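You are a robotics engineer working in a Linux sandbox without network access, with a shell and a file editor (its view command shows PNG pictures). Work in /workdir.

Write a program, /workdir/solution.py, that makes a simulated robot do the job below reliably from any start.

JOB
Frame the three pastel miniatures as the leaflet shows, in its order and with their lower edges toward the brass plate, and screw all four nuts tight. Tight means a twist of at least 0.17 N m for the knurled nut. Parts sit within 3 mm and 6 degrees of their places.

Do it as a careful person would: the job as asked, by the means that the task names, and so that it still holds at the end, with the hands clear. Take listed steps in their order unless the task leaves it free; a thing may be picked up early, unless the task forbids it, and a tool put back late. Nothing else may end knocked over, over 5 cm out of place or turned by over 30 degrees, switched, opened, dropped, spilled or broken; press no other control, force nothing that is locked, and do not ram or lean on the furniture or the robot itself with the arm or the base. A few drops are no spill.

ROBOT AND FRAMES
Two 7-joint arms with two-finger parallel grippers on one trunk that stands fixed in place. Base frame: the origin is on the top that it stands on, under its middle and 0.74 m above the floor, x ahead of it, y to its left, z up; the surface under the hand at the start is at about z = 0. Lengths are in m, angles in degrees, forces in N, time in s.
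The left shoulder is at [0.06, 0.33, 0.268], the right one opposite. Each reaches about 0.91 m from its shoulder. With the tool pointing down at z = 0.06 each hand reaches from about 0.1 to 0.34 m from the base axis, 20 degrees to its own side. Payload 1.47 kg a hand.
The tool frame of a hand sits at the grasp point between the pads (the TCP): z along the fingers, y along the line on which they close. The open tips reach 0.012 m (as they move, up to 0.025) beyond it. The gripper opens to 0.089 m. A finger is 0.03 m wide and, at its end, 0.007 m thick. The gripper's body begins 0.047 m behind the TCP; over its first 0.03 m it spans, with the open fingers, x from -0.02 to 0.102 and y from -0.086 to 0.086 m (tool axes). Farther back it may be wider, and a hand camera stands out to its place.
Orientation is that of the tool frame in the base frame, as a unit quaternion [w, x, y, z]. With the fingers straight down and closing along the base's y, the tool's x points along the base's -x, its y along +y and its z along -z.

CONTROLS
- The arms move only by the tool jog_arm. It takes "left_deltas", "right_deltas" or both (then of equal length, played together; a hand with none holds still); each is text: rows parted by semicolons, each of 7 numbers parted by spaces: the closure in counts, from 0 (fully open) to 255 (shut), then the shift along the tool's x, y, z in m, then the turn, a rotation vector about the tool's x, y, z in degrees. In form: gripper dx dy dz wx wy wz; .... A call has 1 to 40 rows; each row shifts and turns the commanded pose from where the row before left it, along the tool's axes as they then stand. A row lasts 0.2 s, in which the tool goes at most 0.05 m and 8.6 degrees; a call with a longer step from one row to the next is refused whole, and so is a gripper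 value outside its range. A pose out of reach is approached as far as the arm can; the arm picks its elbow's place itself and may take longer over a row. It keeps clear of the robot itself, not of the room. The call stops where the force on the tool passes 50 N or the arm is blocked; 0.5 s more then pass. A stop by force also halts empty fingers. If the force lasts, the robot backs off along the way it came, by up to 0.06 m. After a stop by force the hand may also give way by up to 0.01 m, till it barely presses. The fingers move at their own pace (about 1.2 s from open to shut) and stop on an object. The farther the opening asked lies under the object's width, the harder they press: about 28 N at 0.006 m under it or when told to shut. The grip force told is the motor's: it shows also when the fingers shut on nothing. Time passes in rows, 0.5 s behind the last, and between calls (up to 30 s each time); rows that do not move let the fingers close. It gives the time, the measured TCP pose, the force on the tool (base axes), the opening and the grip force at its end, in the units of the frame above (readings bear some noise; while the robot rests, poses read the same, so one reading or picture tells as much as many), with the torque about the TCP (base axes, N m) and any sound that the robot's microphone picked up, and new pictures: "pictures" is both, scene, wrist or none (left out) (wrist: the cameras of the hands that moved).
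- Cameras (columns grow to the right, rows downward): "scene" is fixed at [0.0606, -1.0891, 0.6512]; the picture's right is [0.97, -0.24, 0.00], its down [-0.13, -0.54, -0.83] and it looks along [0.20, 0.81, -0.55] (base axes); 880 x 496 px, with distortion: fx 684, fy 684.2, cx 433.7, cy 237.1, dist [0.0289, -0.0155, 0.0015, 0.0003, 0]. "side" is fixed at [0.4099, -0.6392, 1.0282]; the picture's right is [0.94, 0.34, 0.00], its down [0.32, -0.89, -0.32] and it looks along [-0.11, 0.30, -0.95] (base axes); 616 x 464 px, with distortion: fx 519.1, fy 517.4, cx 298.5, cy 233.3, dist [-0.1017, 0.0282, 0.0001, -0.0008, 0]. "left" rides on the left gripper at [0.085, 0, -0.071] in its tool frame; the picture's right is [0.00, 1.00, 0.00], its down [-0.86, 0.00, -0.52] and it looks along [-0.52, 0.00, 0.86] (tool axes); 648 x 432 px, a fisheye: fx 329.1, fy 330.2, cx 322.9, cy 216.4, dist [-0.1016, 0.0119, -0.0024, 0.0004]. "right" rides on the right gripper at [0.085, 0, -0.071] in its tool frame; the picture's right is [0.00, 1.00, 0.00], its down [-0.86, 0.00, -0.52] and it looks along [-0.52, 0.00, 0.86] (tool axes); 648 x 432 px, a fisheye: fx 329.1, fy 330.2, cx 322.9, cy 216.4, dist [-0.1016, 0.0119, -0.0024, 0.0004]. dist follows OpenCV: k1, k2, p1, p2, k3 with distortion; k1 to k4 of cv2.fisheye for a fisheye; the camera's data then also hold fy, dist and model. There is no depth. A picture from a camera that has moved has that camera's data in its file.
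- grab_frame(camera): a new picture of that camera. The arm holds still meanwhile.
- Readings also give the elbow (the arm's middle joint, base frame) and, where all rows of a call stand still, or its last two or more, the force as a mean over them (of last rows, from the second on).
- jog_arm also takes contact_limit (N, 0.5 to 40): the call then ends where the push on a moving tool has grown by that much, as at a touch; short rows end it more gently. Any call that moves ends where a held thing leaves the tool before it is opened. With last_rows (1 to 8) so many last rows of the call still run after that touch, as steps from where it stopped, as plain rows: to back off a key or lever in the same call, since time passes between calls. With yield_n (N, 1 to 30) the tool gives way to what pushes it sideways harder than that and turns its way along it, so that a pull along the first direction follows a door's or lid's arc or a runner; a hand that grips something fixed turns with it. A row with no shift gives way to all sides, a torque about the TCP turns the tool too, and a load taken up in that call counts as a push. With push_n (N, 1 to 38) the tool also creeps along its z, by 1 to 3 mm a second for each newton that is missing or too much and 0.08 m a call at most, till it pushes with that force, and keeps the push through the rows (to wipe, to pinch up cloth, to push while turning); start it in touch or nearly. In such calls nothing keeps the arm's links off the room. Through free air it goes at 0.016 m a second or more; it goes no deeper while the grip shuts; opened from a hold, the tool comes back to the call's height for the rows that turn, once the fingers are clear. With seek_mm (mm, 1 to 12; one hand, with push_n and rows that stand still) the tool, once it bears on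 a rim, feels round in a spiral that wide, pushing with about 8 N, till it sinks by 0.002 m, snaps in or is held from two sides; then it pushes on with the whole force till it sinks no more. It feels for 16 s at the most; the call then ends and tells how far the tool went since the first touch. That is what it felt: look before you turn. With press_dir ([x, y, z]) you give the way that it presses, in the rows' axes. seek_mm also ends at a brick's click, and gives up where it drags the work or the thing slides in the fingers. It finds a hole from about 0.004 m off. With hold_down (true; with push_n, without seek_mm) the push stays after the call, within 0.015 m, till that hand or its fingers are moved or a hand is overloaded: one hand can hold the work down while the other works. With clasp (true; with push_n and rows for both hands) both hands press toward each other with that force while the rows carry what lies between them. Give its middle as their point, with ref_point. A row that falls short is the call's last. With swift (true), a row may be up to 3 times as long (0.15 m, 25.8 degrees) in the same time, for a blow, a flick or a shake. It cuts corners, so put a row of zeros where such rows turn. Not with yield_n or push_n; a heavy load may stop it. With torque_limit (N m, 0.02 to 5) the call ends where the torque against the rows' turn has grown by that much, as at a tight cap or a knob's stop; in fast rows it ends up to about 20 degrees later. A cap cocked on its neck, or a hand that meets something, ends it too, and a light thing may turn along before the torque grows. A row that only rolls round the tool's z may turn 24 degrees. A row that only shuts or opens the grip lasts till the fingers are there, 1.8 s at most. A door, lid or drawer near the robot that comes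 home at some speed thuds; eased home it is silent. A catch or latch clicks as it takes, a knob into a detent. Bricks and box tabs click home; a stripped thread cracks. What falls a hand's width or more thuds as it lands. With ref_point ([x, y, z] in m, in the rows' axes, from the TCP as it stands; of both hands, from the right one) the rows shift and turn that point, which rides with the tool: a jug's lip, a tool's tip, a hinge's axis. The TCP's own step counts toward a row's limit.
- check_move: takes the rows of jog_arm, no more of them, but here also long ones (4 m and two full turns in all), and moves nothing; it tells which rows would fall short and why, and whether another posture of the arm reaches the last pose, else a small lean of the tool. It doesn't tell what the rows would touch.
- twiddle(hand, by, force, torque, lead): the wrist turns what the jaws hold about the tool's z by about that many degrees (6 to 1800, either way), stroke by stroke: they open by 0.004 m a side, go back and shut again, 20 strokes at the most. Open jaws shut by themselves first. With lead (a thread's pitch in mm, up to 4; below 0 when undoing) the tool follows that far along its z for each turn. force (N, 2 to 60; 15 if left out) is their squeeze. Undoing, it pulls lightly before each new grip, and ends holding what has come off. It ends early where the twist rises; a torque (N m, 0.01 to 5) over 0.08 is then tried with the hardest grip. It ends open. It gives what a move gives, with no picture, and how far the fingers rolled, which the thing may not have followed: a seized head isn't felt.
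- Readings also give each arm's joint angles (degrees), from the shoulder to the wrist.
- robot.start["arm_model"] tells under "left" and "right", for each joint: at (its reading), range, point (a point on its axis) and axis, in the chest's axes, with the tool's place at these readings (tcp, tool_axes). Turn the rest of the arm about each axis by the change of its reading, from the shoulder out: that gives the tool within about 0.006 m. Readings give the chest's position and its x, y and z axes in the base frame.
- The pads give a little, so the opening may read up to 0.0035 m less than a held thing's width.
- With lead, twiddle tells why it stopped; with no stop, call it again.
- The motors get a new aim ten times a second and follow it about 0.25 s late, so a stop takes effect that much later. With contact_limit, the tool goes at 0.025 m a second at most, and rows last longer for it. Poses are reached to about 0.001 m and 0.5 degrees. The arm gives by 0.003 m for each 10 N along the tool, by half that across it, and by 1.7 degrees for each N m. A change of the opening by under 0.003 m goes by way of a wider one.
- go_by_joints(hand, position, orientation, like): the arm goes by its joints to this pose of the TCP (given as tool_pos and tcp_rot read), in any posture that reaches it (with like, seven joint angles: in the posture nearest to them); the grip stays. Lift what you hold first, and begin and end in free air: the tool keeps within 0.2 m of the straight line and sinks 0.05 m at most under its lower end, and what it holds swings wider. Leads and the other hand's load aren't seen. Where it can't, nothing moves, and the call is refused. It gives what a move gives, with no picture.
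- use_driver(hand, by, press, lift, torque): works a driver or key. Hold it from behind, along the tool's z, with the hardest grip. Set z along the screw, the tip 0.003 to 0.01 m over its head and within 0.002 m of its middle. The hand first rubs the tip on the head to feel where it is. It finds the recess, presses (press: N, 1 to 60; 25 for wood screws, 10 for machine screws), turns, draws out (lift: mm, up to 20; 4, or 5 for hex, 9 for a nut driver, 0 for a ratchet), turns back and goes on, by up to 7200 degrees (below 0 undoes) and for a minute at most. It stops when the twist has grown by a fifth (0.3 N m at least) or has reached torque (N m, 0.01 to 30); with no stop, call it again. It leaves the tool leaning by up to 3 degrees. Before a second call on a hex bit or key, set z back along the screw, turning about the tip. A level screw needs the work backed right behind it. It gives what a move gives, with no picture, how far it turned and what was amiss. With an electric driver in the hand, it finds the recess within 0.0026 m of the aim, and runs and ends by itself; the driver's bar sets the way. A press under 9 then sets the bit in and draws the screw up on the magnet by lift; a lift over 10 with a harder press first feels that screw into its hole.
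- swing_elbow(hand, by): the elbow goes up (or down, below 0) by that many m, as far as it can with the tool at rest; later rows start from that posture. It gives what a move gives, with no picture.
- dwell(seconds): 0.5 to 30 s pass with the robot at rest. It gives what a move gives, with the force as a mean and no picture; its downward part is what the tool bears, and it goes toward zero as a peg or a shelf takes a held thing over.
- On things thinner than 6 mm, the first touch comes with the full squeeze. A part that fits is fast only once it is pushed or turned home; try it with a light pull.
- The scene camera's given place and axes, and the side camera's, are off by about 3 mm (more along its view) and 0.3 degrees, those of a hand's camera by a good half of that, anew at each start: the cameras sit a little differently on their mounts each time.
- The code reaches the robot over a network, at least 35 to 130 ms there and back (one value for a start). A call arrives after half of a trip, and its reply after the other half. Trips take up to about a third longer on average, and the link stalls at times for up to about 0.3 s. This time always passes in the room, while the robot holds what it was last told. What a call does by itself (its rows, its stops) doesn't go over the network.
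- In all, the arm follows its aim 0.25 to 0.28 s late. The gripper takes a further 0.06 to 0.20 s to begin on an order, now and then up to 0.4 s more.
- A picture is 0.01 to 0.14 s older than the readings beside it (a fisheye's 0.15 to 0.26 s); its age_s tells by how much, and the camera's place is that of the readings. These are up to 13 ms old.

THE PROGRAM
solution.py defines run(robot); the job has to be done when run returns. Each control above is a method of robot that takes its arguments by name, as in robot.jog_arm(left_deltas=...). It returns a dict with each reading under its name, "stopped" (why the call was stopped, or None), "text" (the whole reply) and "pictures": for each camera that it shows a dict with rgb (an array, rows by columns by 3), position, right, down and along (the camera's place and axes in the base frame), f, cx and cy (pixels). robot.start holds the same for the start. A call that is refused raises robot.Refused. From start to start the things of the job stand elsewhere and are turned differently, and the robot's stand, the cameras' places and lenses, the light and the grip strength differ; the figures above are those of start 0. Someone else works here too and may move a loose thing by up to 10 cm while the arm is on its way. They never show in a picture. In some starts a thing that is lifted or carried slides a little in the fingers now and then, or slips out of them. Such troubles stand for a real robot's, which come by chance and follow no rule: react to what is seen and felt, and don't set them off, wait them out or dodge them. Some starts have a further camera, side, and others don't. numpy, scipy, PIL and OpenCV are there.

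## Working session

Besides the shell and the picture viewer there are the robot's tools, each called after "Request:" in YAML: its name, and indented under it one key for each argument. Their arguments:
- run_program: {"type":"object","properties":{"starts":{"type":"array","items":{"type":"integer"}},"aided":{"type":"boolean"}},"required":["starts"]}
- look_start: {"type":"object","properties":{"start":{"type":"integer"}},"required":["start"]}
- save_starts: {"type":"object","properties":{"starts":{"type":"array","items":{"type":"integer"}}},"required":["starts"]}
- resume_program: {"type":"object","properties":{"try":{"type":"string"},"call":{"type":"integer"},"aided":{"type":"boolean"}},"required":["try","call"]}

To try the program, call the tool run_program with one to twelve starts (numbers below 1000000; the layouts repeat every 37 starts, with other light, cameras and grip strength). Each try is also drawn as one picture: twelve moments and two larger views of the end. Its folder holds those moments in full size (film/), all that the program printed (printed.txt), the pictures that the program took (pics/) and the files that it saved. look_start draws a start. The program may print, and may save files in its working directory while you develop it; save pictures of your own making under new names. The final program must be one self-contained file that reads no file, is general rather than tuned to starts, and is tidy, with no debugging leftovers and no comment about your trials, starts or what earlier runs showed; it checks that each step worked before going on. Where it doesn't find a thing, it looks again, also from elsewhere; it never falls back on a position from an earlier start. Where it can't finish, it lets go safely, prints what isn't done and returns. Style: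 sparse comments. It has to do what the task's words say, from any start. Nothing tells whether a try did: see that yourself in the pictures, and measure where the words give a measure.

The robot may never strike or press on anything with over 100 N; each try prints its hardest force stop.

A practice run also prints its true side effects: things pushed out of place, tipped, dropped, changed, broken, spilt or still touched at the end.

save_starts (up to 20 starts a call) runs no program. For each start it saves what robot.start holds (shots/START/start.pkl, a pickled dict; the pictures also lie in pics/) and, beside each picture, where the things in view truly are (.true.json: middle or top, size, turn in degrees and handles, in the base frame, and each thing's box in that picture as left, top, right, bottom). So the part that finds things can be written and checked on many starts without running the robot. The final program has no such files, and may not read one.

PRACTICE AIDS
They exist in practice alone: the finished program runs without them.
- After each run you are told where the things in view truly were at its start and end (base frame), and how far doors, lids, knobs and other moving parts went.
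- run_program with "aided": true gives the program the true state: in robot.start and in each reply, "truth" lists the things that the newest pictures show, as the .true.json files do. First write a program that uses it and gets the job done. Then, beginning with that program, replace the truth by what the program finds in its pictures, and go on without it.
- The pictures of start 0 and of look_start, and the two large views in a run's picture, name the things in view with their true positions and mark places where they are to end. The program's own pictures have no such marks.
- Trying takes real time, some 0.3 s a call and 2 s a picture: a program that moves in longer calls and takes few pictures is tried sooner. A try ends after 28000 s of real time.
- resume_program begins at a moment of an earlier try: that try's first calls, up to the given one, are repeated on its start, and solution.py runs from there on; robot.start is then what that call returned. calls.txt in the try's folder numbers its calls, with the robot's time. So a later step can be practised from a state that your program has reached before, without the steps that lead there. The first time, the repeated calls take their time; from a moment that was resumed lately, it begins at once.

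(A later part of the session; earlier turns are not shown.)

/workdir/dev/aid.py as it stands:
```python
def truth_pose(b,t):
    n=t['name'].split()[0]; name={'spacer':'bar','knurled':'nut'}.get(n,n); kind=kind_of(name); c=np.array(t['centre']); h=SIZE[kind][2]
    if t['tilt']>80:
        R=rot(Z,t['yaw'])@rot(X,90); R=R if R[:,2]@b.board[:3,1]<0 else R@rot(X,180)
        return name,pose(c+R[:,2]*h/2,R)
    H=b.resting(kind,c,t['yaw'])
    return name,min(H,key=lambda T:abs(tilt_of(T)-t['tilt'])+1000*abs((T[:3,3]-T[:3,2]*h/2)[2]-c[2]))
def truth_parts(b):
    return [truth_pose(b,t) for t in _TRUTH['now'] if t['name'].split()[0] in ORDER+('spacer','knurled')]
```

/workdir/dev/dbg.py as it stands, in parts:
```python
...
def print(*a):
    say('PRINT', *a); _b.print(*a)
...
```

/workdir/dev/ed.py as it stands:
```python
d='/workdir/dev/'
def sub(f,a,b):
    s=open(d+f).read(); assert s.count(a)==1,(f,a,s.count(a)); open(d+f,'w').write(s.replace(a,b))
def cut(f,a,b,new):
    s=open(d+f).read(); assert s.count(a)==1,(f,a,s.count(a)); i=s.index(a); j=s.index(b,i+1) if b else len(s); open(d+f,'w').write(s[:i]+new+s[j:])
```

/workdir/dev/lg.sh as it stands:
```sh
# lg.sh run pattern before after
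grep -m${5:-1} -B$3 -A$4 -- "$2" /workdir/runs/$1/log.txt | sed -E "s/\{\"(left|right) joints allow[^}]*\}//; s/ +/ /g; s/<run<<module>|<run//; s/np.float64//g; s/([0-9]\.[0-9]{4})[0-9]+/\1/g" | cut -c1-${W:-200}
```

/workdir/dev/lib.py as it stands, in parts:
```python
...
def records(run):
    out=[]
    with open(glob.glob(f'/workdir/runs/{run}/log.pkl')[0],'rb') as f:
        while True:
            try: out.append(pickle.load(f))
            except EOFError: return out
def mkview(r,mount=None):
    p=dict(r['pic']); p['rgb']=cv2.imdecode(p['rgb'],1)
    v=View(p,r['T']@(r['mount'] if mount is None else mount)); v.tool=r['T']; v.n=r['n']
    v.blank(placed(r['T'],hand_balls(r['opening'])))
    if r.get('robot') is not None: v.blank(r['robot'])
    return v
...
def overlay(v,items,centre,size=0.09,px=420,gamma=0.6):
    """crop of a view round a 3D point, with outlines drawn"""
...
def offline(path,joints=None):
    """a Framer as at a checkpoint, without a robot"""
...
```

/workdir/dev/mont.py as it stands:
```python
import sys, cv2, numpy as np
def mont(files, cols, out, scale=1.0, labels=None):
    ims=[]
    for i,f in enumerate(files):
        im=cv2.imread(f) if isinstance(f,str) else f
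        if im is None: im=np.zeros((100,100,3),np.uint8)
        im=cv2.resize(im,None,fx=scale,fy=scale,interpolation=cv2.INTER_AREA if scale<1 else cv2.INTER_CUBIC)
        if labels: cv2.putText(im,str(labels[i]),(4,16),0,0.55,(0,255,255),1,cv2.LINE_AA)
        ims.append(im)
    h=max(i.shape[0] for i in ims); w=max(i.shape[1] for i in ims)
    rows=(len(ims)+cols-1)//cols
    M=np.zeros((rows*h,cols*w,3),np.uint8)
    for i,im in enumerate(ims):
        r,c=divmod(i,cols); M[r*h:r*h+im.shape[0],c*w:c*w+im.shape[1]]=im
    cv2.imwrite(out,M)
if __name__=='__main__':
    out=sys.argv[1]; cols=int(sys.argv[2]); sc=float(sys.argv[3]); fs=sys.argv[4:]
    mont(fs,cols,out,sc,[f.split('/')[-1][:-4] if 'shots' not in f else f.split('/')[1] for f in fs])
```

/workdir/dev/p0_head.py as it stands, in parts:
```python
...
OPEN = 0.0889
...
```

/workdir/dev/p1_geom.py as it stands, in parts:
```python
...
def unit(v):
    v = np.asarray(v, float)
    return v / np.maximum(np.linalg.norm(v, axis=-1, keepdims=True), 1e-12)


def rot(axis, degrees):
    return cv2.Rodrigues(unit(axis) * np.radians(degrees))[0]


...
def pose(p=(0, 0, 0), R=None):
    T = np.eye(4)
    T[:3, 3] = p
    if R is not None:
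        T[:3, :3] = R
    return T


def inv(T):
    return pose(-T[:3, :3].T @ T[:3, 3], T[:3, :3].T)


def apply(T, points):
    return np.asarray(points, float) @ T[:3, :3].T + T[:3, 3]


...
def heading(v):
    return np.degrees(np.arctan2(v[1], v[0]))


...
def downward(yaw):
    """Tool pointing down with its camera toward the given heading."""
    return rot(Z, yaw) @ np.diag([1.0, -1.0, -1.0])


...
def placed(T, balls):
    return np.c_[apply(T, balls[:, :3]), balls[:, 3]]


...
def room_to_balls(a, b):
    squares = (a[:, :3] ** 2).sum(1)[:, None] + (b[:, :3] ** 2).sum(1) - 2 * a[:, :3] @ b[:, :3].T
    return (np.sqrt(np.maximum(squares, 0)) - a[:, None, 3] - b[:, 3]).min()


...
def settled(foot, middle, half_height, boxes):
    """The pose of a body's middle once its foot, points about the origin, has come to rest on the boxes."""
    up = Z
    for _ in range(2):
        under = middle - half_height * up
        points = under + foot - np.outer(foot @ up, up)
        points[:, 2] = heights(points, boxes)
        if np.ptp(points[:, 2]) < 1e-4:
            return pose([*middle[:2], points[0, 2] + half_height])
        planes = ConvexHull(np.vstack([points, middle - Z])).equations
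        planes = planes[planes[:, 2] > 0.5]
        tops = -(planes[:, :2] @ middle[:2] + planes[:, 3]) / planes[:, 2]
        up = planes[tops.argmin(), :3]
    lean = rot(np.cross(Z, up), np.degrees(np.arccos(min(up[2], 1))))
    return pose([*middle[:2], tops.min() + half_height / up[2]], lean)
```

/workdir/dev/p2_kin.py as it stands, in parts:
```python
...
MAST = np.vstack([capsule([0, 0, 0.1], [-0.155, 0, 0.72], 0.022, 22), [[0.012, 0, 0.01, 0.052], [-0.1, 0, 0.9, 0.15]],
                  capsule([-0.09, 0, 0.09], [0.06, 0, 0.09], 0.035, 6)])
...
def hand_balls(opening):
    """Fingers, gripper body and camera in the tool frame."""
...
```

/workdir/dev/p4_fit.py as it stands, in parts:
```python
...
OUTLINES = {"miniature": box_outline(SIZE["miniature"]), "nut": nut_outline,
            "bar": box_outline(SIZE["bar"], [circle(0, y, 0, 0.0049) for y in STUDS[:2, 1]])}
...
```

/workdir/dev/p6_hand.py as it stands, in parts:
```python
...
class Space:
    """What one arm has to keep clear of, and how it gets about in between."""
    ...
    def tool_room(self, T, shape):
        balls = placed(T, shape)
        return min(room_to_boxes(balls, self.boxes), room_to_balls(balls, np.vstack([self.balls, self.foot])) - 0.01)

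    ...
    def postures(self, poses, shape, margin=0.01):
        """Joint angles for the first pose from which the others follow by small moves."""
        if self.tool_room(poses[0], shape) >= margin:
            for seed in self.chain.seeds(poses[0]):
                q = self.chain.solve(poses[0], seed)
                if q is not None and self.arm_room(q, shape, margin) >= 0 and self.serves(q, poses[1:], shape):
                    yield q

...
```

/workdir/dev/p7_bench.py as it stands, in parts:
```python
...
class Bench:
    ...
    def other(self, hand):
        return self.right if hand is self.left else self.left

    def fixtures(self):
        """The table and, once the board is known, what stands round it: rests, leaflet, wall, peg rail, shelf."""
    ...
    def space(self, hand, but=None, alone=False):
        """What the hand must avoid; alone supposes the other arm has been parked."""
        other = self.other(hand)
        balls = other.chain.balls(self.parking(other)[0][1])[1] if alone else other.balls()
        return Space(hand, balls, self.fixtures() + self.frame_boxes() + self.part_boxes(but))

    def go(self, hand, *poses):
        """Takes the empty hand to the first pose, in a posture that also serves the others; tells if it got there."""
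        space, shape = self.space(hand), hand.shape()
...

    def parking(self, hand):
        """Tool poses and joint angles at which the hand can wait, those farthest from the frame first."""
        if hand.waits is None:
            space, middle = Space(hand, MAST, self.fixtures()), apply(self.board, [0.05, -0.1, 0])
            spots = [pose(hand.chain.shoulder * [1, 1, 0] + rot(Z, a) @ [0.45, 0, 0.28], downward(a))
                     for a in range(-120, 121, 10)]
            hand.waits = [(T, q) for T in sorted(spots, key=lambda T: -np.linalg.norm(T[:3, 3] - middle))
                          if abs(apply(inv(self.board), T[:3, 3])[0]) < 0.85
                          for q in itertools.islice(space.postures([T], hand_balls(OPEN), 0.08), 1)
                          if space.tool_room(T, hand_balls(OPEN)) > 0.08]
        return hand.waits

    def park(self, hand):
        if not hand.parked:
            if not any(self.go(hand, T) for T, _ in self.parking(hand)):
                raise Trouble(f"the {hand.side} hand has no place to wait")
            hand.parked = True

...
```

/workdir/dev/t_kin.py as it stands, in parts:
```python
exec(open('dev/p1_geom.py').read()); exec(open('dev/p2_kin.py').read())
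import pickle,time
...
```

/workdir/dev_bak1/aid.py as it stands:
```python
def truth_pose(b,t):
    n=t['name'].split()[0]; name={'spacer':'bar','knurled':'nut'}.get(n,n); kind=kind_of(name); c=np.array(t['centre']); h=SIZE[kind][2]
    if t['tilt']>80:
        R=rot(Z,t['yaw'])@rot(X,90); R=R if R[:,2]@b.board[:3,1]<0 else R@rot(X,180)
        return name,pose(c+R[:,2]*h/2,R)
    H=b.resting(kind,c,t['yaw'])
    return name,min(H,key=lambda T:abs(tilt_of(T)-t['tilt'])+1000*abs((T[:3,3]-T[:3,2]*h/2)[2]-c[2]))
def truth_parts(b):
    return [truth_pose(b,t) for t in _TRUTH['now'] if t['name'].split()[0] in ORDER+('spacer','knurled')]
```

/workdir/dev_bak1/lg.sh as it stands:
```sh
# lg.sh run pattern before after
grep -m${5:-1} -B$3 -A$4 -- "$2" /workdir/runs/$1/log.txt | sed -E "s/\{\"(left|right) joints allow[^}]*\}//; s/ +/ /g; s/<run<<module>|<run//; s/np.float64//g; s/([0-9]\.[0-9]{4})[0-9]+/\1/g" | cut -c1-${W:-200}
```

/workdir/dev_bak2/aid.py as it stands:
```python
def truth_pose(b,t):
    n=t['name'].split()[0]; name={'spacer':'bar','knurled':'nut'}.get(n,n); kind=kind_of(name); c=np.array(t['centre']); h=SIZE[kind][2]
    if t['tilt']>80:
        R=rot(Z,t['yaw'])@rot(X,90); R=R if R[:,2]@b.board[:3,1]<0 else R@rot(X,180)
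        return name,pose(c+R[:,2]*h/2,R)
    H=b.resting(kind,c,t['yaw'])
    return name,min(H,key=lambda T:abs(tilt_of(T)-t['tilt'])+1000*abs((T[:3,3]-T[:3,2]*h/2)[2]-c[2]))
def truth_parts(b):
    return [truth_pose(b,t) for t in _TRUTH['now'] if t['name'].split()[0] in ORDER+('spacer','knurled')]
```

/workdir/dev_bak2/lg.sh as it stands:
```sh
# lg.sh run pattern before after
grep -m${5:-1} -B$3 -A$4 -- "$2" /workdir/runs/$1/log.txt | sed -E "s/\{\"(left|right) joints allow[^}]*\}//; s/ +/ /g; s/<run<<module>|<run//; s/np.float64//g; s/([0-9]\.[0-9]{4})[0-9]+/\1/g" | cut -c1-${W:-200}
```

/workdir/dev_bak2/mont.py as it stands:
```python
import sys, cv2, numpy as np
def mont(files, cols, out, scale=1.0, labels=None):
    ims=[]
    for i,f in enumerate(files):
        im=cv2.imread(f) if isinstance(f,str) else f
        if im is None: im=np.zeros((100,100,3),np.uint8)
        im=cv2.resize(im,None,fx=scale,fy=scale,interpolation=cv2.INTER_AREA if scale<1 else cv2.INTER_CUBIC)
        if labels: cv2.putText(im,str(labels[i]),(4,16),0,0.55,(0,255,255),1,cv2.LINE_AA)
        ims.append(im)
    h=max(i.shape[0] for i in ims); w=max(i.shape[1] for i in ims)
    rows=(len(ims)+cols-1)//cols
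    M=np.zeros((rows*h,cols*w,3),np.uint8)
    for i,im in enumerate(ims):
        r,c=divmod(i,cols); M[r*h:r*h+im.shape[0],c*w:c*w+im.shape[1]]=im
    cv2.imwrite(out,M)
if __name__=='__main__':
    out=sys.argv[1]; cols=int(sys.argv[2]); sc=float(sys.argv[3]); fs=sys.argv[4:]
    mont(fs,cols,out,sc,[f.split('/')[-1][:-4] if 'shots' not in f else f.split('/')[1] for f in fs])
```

```bash
cd /workdir/dev; python3 - <<'E'
from ed import *
cut('p7_bench.py','    def parking(','    def park(','''    def parking(self, hand):
        """Tool poses and joint angles at which the hand can wait, those most out of the other arm's way first."""
        if hand.waits is None:
            space, shape = Space(hand, MAST, self.fixtures()), hand_balls(OPEN)
            busy = np.linspace(self.other(hand).chain.shoulder, apply(self.board, [0.05, -0.1, 0]), 6)
            spots = [pose(hand.chain.shoulder * [1, 1, 0] + rot(Z, a) @ [span, 0, 0.26], downward(a + turn))
                     for a in range(-120, 121, 10) for span, turn in ((0.42, 0), (0.3, 0), (0.3, 90), (0.3, -90))]
            spots = [T for T in spots
                     if abs(apply(inv(self.board), T[:3, 3])[0]) < 0.85 and space.tool_room(T, shape) > 0.06]
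            spots.sort(key=lambda T: -room_to_balls(placed(T, shape), np.c_[busy, np.zeros(6)]))
            found = ((T, q) for T in spots for q in itertools.islice(space.postures([T], shape, 0.06), 1))
            hand.waits = list(itertools.islice(found, 8))
        return hand.waits

''')
sub('p7_bench.py','''        other = self.other(hand)
        balls = other.chain.balls(self.parking(other)[0][1])[1] if alone else other.balls()
        return''','''        other = self.other(hand)
        balls = other.balls()
        if alone and not other.parked:
            T, q = self.parking(other)[0]
            balls = np.vstack([other.chain.balls(q)[1], placed(T, other.shape())])
        return''')
sub('p1_geom.py','''        planes = planes[planes[:, 2] > 0.5]
''','''        planes = planes[planes[:, 2] > 0.01]
''')
sub('p1_geom.py','''        up = planes[tops.argmin(), :3]
''','''        up = unit(planes[tops.argmin(), :3] * [1, 1, 0] + max(planes[tops.argmin(), 2], 0.7) * Z)
''')
E
python3 - <<'E'
from lib import *
for run in ('12','1','33','4','10','35'):
    b=offline(sorted(glob.glob('/workdir/runs/026_start%s/state_*.pkl'%run))[0][14:])
    for h in b.hands:
        h.waits=None; t0=time.time(); w=b.parking(h); print(run,h.side,[(T[:2,3].round(2),round(heading(T[:3,0]))) for T,q in w[:3]],np.degrees(w[0][1]).round(),'board',apply(inv(b.board),w[0][0][:3,3]),len(w),'%.1f'%(time.time()-t0))
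E
cd ..; python3 dev/mont.py v/a.png 2 0.8 shots/5/pics/000_scene.png shots/0/pics/000_scene.png shots/33/pics/000_scene.png shots/12/pics/000_scene.png
```

```text
12 left [(array([0.29, 0.14]), 50), (array([0.29, 0.14]), -40), (array([0.29, 0.14]), -130)] [ 40. -35.   0. 143.  -0.  72.  90.] board [-0.443  0.073  0.26 ] 8 0.1
12 right [(array([-0.15, -0.69]), -120), (array([-0.08, -0.72]), -110), (array([-0.01, -0.74]), -100)] [-120.  -11.   -0.  123.   -0.   68.    0.] board [-0.165 -0.825  0.26 ] 8 0.1
1 left [(array([-0.15,  0.69]), 120), (array([-0.08,  0.72]), 110), (array([-0.01,  0.74]), 100)] [-120.  -11.    0.  123.    0.   68.    0.] board [-0.544 -0.578  0.26 ] 8 0.1
1 right [(array([-0.15, -0.69]), -120), (array([-0.04, -0.61]), -110), (array([-0.09, -0.59]), -120)] [-120.  -11.   -0.  123.   -0.   68.   -0.] board [ 0.844 -0.578  0.26 ] 8 0.1
33 left [(array([-0.15,  0.69]), 120), (array([-0.08,  0.72]), 110), (array([-0.01,  0.74]), 100)] [-120.  -11.   -0.  123.   -0.   68.    0.] board [-0.442 -0.579  0.26 ] 8 0.1
33 right [(array([-0.09, -0.59]), -120), (array([-0.09, -0.59]), -30), (array([-0.09, -0.59]), 150)] [-120.  -35.    0.  143.   -0.   72.   -0.] board [ 0.842 -0.516  0.26 ] 8 0.1
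4 left [(array([0.38, 0.6 ]), 40), (array([0.21, 0.59]), 60), (array([-0.09,  0.59]), 120)] [-40. -11.  -0. 123.   0.  68.  -0.] board [-0.85   0.053  0.26 ] 8 0.1
4 right [(array([-0.15, -0.69]), -120), (array([-0.08, -0.72]), -110), (array([-0.01, -0.74]), -100)] [-120.  -11.    0.  123.   -0.   68.   -0.] board [ 0.444 -0.478  0.26 ] 8 0.1
10 left [(array([0.06, 0.63]), 90), (array([0.01, 0.63]), 100), (array([0.11, 0.63]), 80)] [-90. -35.  -0. 143.  -0.  72.  -0.] board [-0.83  -0.368  0.26 ] 8 0.1
10 right [(array([-0.15, -0.69]), -120), (array([-0.08, -0.72]), -110), (array([-0.01, -0.74]), -100)] [-120.  -11.    0.  123.    0.   68.    0.] board [ 0.494 -0.578  0.26 ] 8 0.1
35 left [(array([0.42, 0.54]), 30), (array([0.29, 0.52]), 40), (array([0.29, 0.52]), 130)] [-30. -11.  -0. 123.   0.  68.   0.] board [-0.84  -0.005  0.26 ] 8 0.1
35 right [(array([-0.15, -0.69]), -120), (array([-0.08, -0.72]), -110), (array([-0.01, -0.74]), -100)] [-120.  -11.    0.  123.    0.   68.    0.] board [ 0.394 -0.578  0.26 ] 8 0.1
```

View /workdir/v/a.png

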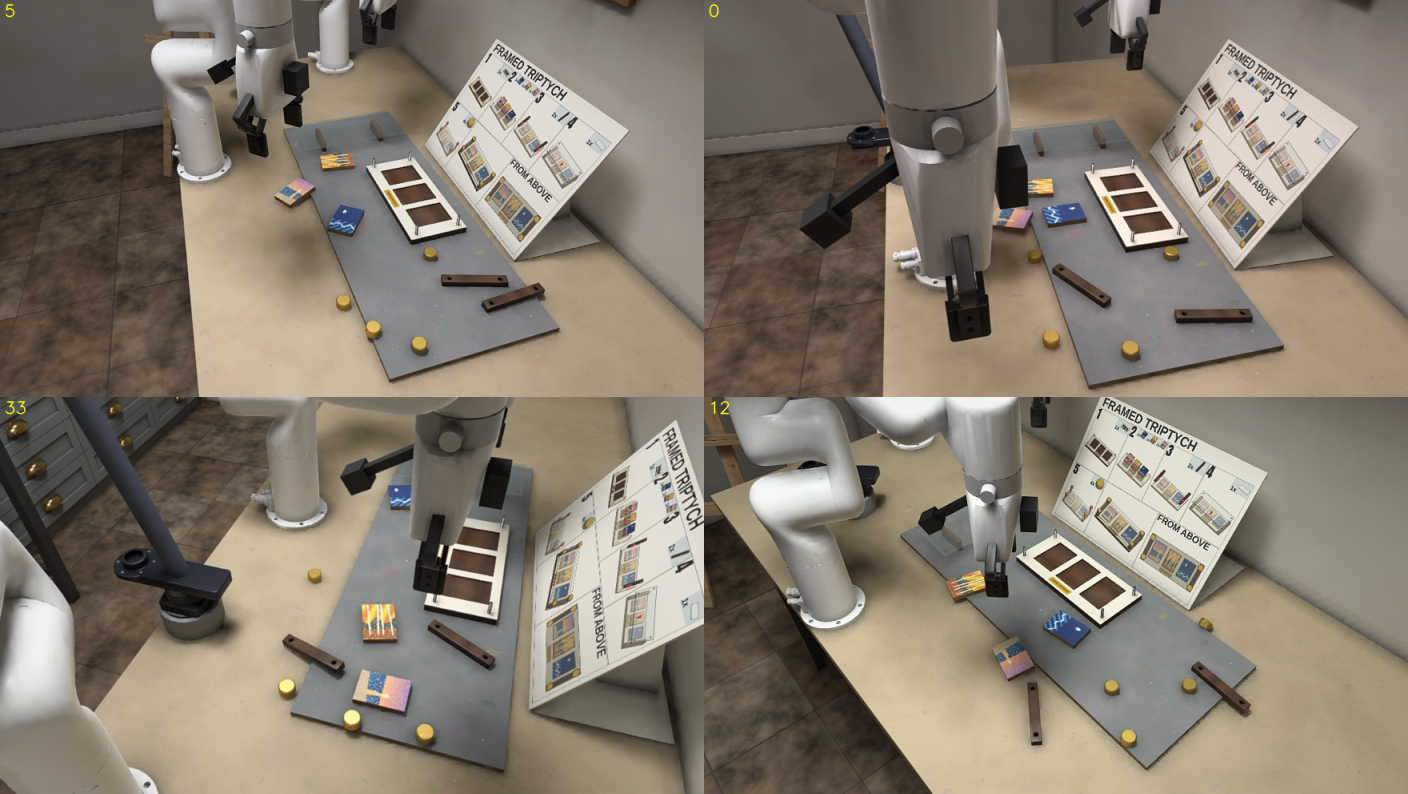

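```bash
cd /workdir; W=140 sh dev/lg.sh 026_start27 "does not go" 42 0 | grep -v view; W=140 sh dev/lg.sh 026_start33 "does not go" 22 0 | grep -v view
```

```text
 r jog #54 81s [ 0.5769 -0.6402 0.1123] o0.0760 F [-0.3, -0.8, -0.3] follow<move<sidestep<take
 located sunset off [ 0.1 0.3 -0.6] yaw -114/-114 tilt 13/14
 loose moo[ 413 -549 6] bir[ 391 -267 16] sun[ 609 -583 14]t13 nut[ 748 -344 18] nut[ 431 -416 12]t31 nut[ 459 -476 8] nut[ 308 -301 12]t91 
 r jog #57 84s [ 0.5774 -0.6397 0.1124] o0.0760 F [0.3, 0.9, 0.7] follow<open<take
 r jog #58 86s [ 0.601 -0.5905 0.0616] o0.0760 F [0.0, -0.2, 0.3] follow<move<take
 located sunset off [ 0.1 0.2 -0.6] yaw -114/-114 tilt 13/14
 r jog #61 88s [ 0.6007 -0.5904 0.0599] o0.0760 F [-0.1, 0.8, -0.3] follow<move<take
 r jog #62 91s [ 0.6065 -0.5853 0.0341] o0.0760 F [0.1, -0.1, -0.4] feel<take<mount
 r jog #63 93s [ 0.6064 -0.5855 0.0343] o0.0538 F [0.2, -0.1, 0.6] follow<open<take
 r jog #64 96s [ 0.605 -0.585 0.1091] o0.0538 F [-0.3, -0.3, -0.9] follow<move<take
TOOK sunset right 0 0.5 True
 > insert
 r jog #65 101s [ 0.5029 -0.1731 0.1057] o0.0538 F [-0.3, 0.3, 0.7] follow<move<carry<line_up
 gauged sunset [ 0.1 -0.3 0.76 0. -0. 0. ] off [-0.2 -0.4 -0.3] yaw -45/-45 tilt 0/1
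 r jog #68 105s [ 0.5024 -0.173 0.0616] o0.0538 F [-0.4, -0.9, -0.3] follow<move<line_up<insert
 gauged sunset [ 0. -0.2 -0.24 -0.34 0. -0. ] off [-0.8 -0.8 -0.5] yaw -45/-45 tilt 0/1
 r jog #71 108s [ 0.5031 -0.1743 0.0534] o0.0538 F [0.2, 0.7, 0.4] follow<move<line_up<insert
 r jog #72 109s [ 0.503 -0.174 0.0497] o0.0538 F [-0.3, -0.1, 0.4] TOUCH feel<insert<mount
 r jog #73 111s [ 0.5037 -0.1743 0.1058] o0.0538 F [0.1, 0.8, -1.2] follow<move<insert
 r jog #74 113s [ 0.5036 -0.1744 0.1053] o0.0538 F [-0.8, -0.1, -0.6] follow<move<carry<line_up
 gauged sunset [-0. 0.2 0.24 0.34 0. -0. ] off [-0.4 -0.5 0.4] yaw -45/-45 tilt 1/1
 r jog #77 116s [ 0.5037 -0.174 0.063 ] o0.0538 F [0.8, -0.7, -0.6] follow<move<line_up<insert
 gauged sunset [-0. -0.2 -0.24 -0.34 0. 0. ] off [-0.4 -0.5 0.4] yaw -45/-45 tilt 0/1
 r jog #80 119s [ 0.5034 -0.1739 0.0552] o0.0538 F [0.3, -0.2, -0.4] follow<move<line_up<insert
 r jog #81 120s [ 0.5031 -0.1739 0.0497] o0.0538 F [-1.0, -1.6, 1.0] TOUCH feel<insert<mount
 r jog #82 122s [ 0.5039 -0.1743 0.1055] o0.0538 F [-1.0, -0.8, 0.0] follow<move<insert
 r jog #83 124s [ 0.5038 -0.1745 0.105 ] o0.0538 F [0.8, 0.2, -0.9] follow<move<carry<line_up
 gauged sunset [-0. 0.2 0.24 0.34 -0. 0. ] off [-0.2 -0.7 0.1] yaw -45/-45 tilt 0/1
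 r jog #86 127s [ 0.5025 -0.1736 0.0627] o0.0538 F [-1.1, -0.8, 0.0] follow<move<line_up<insert
 gauged sunset [ 0. -0.2 -0.24 -0.34 0. 0. ] off [-0.5 -1. -0.7] yaw -45/-45 tilt 0/1
 r jog #89 130s [ 0.5032 -0.1742 0.0546] o0.0538 F [0.3, 0.7, 0.4] follow<move<line_up<insert
 r jog #90 132s [ 0.5039 -0.1733 0.0499] o0.0538 F [-0.7, -0.4, 0.7] TOUCH feel<insert<mount
 r jog #91 134s [ 0.5036 -0.1734 0.1057] o0.0538 F [0.4, -0.9, -1.1] follow<move<insert
TROUBLE in insert the sunset does not go into its seat
 gauged birch [-0.1 0.2 0.24 0.34 -0. -0. ] off [0.1 0.5 0.6] yaw -90/-90 tilt 0/0
 l jog #110 172s [0.4316 0.2501 0.0547] o0.0542 F [0.7, -0.2, 0.0] follow<move<line_up<insert
 l jog #111 174s [0.4327 0.2493 0.0507] o0.0542 F [-0.5, -0.4, 0.8] TOUCH feel<insert<mount
 l jog #112 176s [0.4328 0.2495 0.1056] o0.0542 F [0.7, 0.2, -0.1] follow<move<insert
 l jog #113 178s [0.4327 0.2496 0.1053] o0.0542 F [0.4, -0.5, 0.0] follow<move<carry<line_up
 gauged birch [ 0.1 -0.2 -0.24 -0.34 0. -0. ] off [-0.7 0.4 0.4] yaw -90/-90 tilt 1/0
 l jog #116 181s [0.4329 0.2499 0.0625] o0.0542 F [-0.6, -0.3, -0.4] follow<move<line_up<insert
 gauged birch [-0.1 0.2 0.24 0.34 -0. -0. ] off [0.3 0. 0.3] yaw -90/-90 tilt 0/0
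 l jog #119 184s [0.4325 0.2497 0.0539] o0.0542 F [0.8, 0.1, -0.5] follow<move<line_up<insert
 l jog #120 186s [0.4332 0.2491 0.0513] o0.0542 F [-0.7, 0.0, 0.8] TOUCH feel<insert<mount
 l jog #121 187s [0.432 0.2504 0.1059] o0.0542 F [0.1, -0.6, -0.6] follow<move<insert
 l jog #122 189s [0.4321 0.2505 0.1056] o0.0542 F [0.0, -0.8, -1.1] follow<move<carry<line_up
 gauged birch [ 0.1 -0.2 -0.24 -0.34 0. 0. ] off [-0.2 0.4 0.7] yaw -90/-90 tilt 1/0
 l jog #125 193s [0.4336 0.2484 0.0632] o0.0542 F [0.5, -0.2, -0.4] follow<move<line_up<insert
 gauged birch [-0.1 0.2 0.24 0.34 -0. 0. ] off [-0.1 0.4 -0.1] yaw -90/-90 tilt 0/0
 l jog #128 196s [0.4336 0.2495 0.0552] o0.0542 F [-0.4, -0.4, -0.7] follow<move<line_up<insert
 l jog #129 198s [0.4327 0.2492 0.0505] o0.0542 F [0.7, 1.6, 1.2] TOUCH feel<insert<mount
 l jog #130 200s [0.4316 0.2499 0.1048] o0.0542 F [-0.1, 0.4, -1.0] follow<move<insert
TROUBLE in insert the birch does not go into its seat
```

```bash
cd /workdir; for d in runs/026*; do echo -n "$(basename $d) "; awk '/^MOUNT/{m=$2} /^TOOK/{p=$4} /follow<open<take/{gz=$0} /feel<insert/{ if (m!="bar") {s=$0; sub(/^[^[]*\[/,"",s); sub(/\].*/,"",s); n=split(s,a," "); f=$0; sub(/.*F \[/,"",f); sub(/\].*/,"",f); split(f,b,","); printf "%s%s:%.1f/%s ", substr(m,1,1),(p!=0?"p":""),a[3]*1000,b[3]+0}} END{print ""}' $d/log.txt; done; sed -n 1,1p runs/026_start33/calls.txt; cd dev;  python3 - <<'E'
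from lib import *
R=records('026_start33'); I=[r['n'] for r in R if r['load']=='birch']; print(I); ims=[]
for i in I[1:6:2]:
    r=R[i]; v=mkview(r); T=r['T']@r['hold']; print(r['hold'][:3,3],[ (t['name'],t['centre'],t['yaw']) for t in r['truth'] if 'birch' in t['name'] or 'frame' in t['name']], r['frame'][:3,3],heading(r['frame'][:3,0]))
    ims.append(overlay(v,[(T,OUTLINES['miniature'],(0,255,0)),(r['frame'],mat_outline,(0,0,255))],T[:3,3],0.12,640,0.7))
mont(ims[:2],2,'/workdir/v/a.png')
E
```

```text
026_start1 s:49.7/0.5 b:49.0/0.1 m:48.9/4.9 
026_start10 s:50.1/0.5 b:47.4/0.7 m:51.2/-0.2 m:50.6/0.4 m:49.1/-0.2 
026_start11 s:50.0/0.2 s:48.3/1.4 b:50.3/1.9 m:42.7/0.9 
026_start12 s:48.6/0.3 b:47.7/1.1 m:48.1/0.8 
026_start20 s:49.2/-0.2 b:49.2/-0.5 b:47.3/0.5 m:50.5/0.5 
026_start27 s:49.7/0.4 s:49.7/1 s:49.9/0.7 
026_start3 s:49.6/0.7 b:47.9/0.9 
026_start32 sp:51.8/0.2 b:48.3/0.7 m:48.9/0.7 
026_start33 s:50.5/0.8 s:48.2/0.8 b:50.7/0.8 b:51.3/0.8 b:50.5/1.2 b:49.1/0.1 m:49.2/1.3 
026_start35 s:49.1/1.2 b:48.1/-0.7 m:49.8/-1 
026_start4 sp:50.6/0.8 bp:51.6/-1.1 m:49.4/-0.3 
026_start5 s:48.7/0.9 b:43.0/-0.2 m:48.1/4.2 
1 5.2 s go_by_joints
[26, 27, 28, 29, 30, 31, 32, 39, 40]
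[-0.     0.     0.015] [('birch miniature', [0.432, 0.25, 0.043], -90.0), ('frame back', [0.428, 0.25, 0.03], -90.0)] [0.428 0.25  0.025] -89.91521869842578
[-0.     0.     0.015] [('birch miniature', [0.433, 0.25, 0.042], -90.0), ('frame back', [0.428, 0.25, 0.03], -90.0)] [0.428 0.25  0.025] -89.88425788804925
[-0.     0.     0.015] [('birch miniature', [0.434, 0.248, 0.043], -90.0), ('frame back', [0.428, 0.25, 0.03], -90.0)] [0.428 0.25  0.025] -89.83202386372331
```

View /workdir/v/a.png

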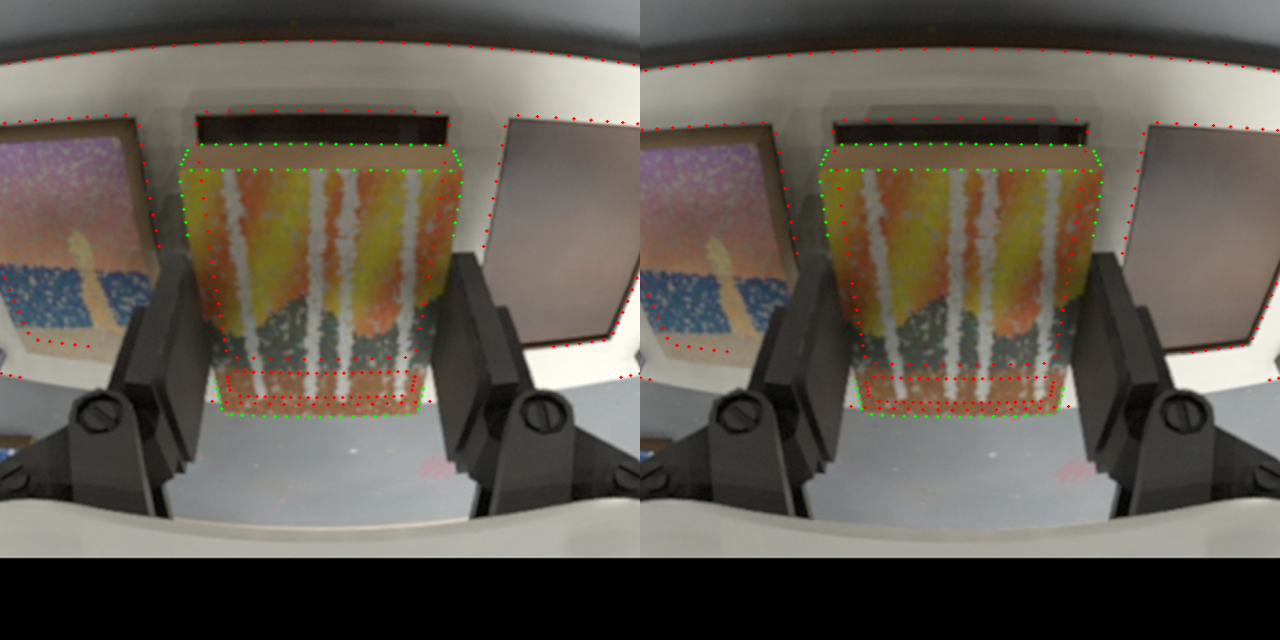

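```bash
cd /workdir && ls dev && wc -l dev/p[0-9]_*.py && cat dev/p0_head.py dev/p1_geom.py
```

```text
aid.py
ba0.pkl
base0.py
dbg.py
e10.py
e11.py
e6.py
e7.py
e8.py
e9.py
ed.py
lg.sh
lib.py
loc.py
mk.sh
mont.py
old
p0_head.py
p1_geom.py
p2_kin.py
p3_cam.py
p4_fit.py
p5_parts.py
p6_hand.py
p7_bench.py
p7_scout.py
p8_handle.py
p9_job.py
rectfn.py
sum.sh
sv.py
t_ba.py
t_ba2.py
t_chart.py
t_clr.py
t_dist.py
t_g.py
t_kin.py
t_m.py
t_mast.py
t_name.py
t_pane.py
t_plan.py
t_pn.py
t_rect.py
t_side.py
t_spot.py
t_val.py
trace.py
truth.pkl
val.pkl
    30 dev/p0_head.py
   160 dev/p1_geom.py
   134 dev/p2_kin.py
    67 dev/p3_cam.py
   243 dev/p4_fit.py
   166 dev/p5_parts.py
   212 dev/p6_hand.py
   248 dev/p7_bench.py
   196 dev/p7_scout.py
   352 dev/p8_handle.py
   273 dev/p9_job.py
  2081 total
"""Frames three miniatures: sets them into their windows, adds the spacer bars and the pane, tightens the nuts."""
import collections
import contextlib
import copy
import itertools

import cv2
import numpy as np
from scipy.spatial import ConvexHull
from scipy.spatial.transform import Rotation

X, Y, Z = np.eye(3)

# Lengths in m, angles in degrees. A part's origin is the middle of its top face, with x across it and y
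# toward its upper edge. The frame's origin is on its mat: x along the windows, y away from the brass plate.
SIZE = {"miniature": (0.054, 0.076, 0.011), "bar": (0.018, 0.116, 0.013),
        "nut": (0.025, 0.025, 0.016), "pane": (0.26, 0.12, 0.004), "frame": (0.26, 0.12, 0.015)}
ORDER = ("sunset", "birch", "moonlight")
NEEDED = {**dict.fromkeys(ORDER, 1), "bar": 2, "pane": 1, "nut": 4}
BOARD_TOP, MAT_TOP, REST_TOP, STUD_TOP = 0.010, 0.025, 0.038, 0.050
WINDOW_X, WINDOW_Y, WINDOW_HALF, WINDOW_DEPTH = (-0.072, 0.0, 0.072), 0.004, (0.029, 0.040), 0.003
STUDS = np.array([[-0.119, -0.045], [0.119, 0.045], [0.119, -0.045], [-0.119, 0.045]])
BOARD_MIDDLE, BOARD_HALF = np.array([0, -0.055]), np.array([0.38, 0.15])
PANE_STAND = (-0.275, -0.055)
OPEN = 0.0889
THREAD_PITCH, THREAD_TURNS, TWIST = 0.001, 6, 0.24


class Trouble(Exception):
    """A step did not go as planned; whoever catches it looks again."""


# ---------------------------------------------------------------- geometry

def unit(v):
    v = np.asarray(v, float)
    return v / np.maximum(np.linalg.norm(v, axis=-1, keepdims=True), 1e-12)


def rot(axis, degrees):
    return cv2.Rodrigues(unit(axis) * np.radians(degrees))[0]


def rotvec(R):
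    return Rotation.from_matrix(R).as_rotvec()


def from_axes(x, y, z):
    return Rotation.from_matrix(np.c_[x, y, z]).as_matrix()


def pose(p=(0, 0, 0), R=None):
    T = np.eye(4)
    T[:3, 3] = p
    if R is not None:
        T[:3, :3] = R
    return T


def inv(T):
    return pose(-T[:3, :3].T @ T[:3, 3], T[:3, :3].T)


def apply(T, points):
    return np.asarray(points, float) @ T[:3, :3].T + T[:3, 3]


def twist(x):
    return pose(x[:3], cv2.Rodrigues(np.array(x[3:6], float))[0])


def shifted(T, d):
    return pose(d) @ T


def raised(T, height):
    return shifted(T, height * Z)


def turned_about(point, axis, degrees):
    return pose(point, rot(axis, degrees)) @ pose(-np.asarray(point, float))


def heading(v):
    return np.degrees(np.arctan2(v[1], v[0]))


def wrapped(degrees):
    return (degrees + 180) % 360 - 180


def tilt_of(T):
    return np.degrees(np.arccos(np.clip(T[2, 2], -1, 1)))


def level(T, z):
    return pose([T[0, 3], T[1, 3], z], rot(Z, heading(T[:3, 0])))


def gap(A, B):
    return np.linalg.norm(A[:3, 3] - B[:3, 3]), np.degrees(np.linalg.norm(rotvec(A[:3, :3].T @ B[:3, :3])))


def between(A, B, share):
    turn = rotvec(A[:3, :3].T @ B[:3, :3])
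    return pose(A[:3, 3] + share * (B[:3, 3] - A[:3, 3]), A[:3, :3] @ cv2.Rodrigues(share * turn)[0])


def downward(yaw):
    """Tool pointing down with its camera toward the given heading."""
    return rot(Z, yaw) @ np.diag([1.0, -1.0, -1.0])


def sheet(T, half_x, half_y, step):
    """Grid of points on the xy plane of T: the first index runs along x, the second along y."""
    x, y = (np.arange(-round(h / step), round(h / step) + 1) * step for h in (half_x, half_y))
    return apply(T, np.stack(np.broadcast_arrays(x[:, None], y[None, :], 0.0), -1))


def capsule(a, b, radius, n):
    """Balls, as rows of x, y, z, radius, from a to b."""
    return np.c_[np.linspace(a, b, n), np.full(n, radius)]


def placed(T, balls):
    return np.c_[apply(T, balls[:, :3]), balls[:, 3]]


def box(T, size):
    """A box that hangs from the top face at T."""
    half = np.array(size) / 2
    return inv(T @ pose([0, 0, -half[2]])), half


def block(T, low, high):
    low, high = np.array(low, float), np.array(high, float)
    return inv(T @ pose((low + high) / 2)), (high - low) / 2


def in_boxes(points, boxes):
    """The points in each box's own axes, and the boxes' half sizes."""
    back, half = (np.array(column) for column in zip(*boxes))
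    return points @ back[:, :3, :3].transpose(0, 2, 1) + back[:, None, :3, 3], half[:, None]


def room_to_boxes(balls, boxes):
    local, half = in_boxes(balls[:, :3], boxes)
    d = np.abs(local) - half
    return (np.linalg.norm(np.maximum(d, 0), axis=2) + np.minimum(d.max(2), 0) - balls[:, 3]).min()


def room_to_balls(a, b):
    squares = (a[:, :3] ** 2).sum(1)[:, None] + (b[:, :3] ** 2).sum(1) - 2 * a[:, :3] @ b[:, :3].T
    return (np.sqrt(np.maximum(squares, 0)) - a[:, None, 3] - b[:, 3]).min()


def crossings(start, way, half):
    """Where rays enter and leave boxes, in lengths of the way."""
    ends = np.stack([(-half - start) / (way + 1e-12), (half - start) / (way + 1e-12)])
    return ends.min(0).max(2), ends.max(0).min(2)


def behind(eye, points, boxes):
    local, half = in_boxes(np.vstack([eye, points]), boxes)
    enter, leave = crossings(local[:, :1], local[:, 1:] - local[:, :1], half)
    return ((enter < leave) & (enter < 0.995) & (leave > 0)).any(0)


def heights(points, boxes):
    """The height of the topmost box at each point."""
    local, half = in_boxes(np.vstack([0 * Z, Z, points * [1, 1, 0]]), boxes)
    enter, leave = crossings(local[:, 2:], local[:, 1:2] - local[:, :1], half)
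    return np.where(enter < leave, leave, 0).max(0)


def settled(foot, middle, half_height, boxes):
    """The pose of a body's middle once its foot, points about the origin, has come to rest on the boxes."""
    up = Z
    for _ in range(2):
        under = middle - half_height * up
        points = under + foot - np.outer(foot @ up, up)
        points[:, 2] = heights(points, boxes)
        if np.ptp(points[:, 2]) < 1e-4:
            return pose([*middle[:2], points[0, 2] + half_height])
        planes = ConvexHull(np.vstack([points, middle - Z])).equations
        planes = planes[planes[:, 2] > 0.01]
        tops = -(planes[:, :2] @ middle[:2] + planes[:, 3]) / planes[:, 2]
        up = unit(planes[tops.argmin(), :3] * [1, 1, 0] + max(planes[tops.argmin(), 2], 0.7) * Z)
    lean = rot(np.cross(Z, up), np.degrees(np.arccos(min(up[2], 1))))
    return pose([*middle[:2], tops.min() + half_height / up[2]], lean)
```

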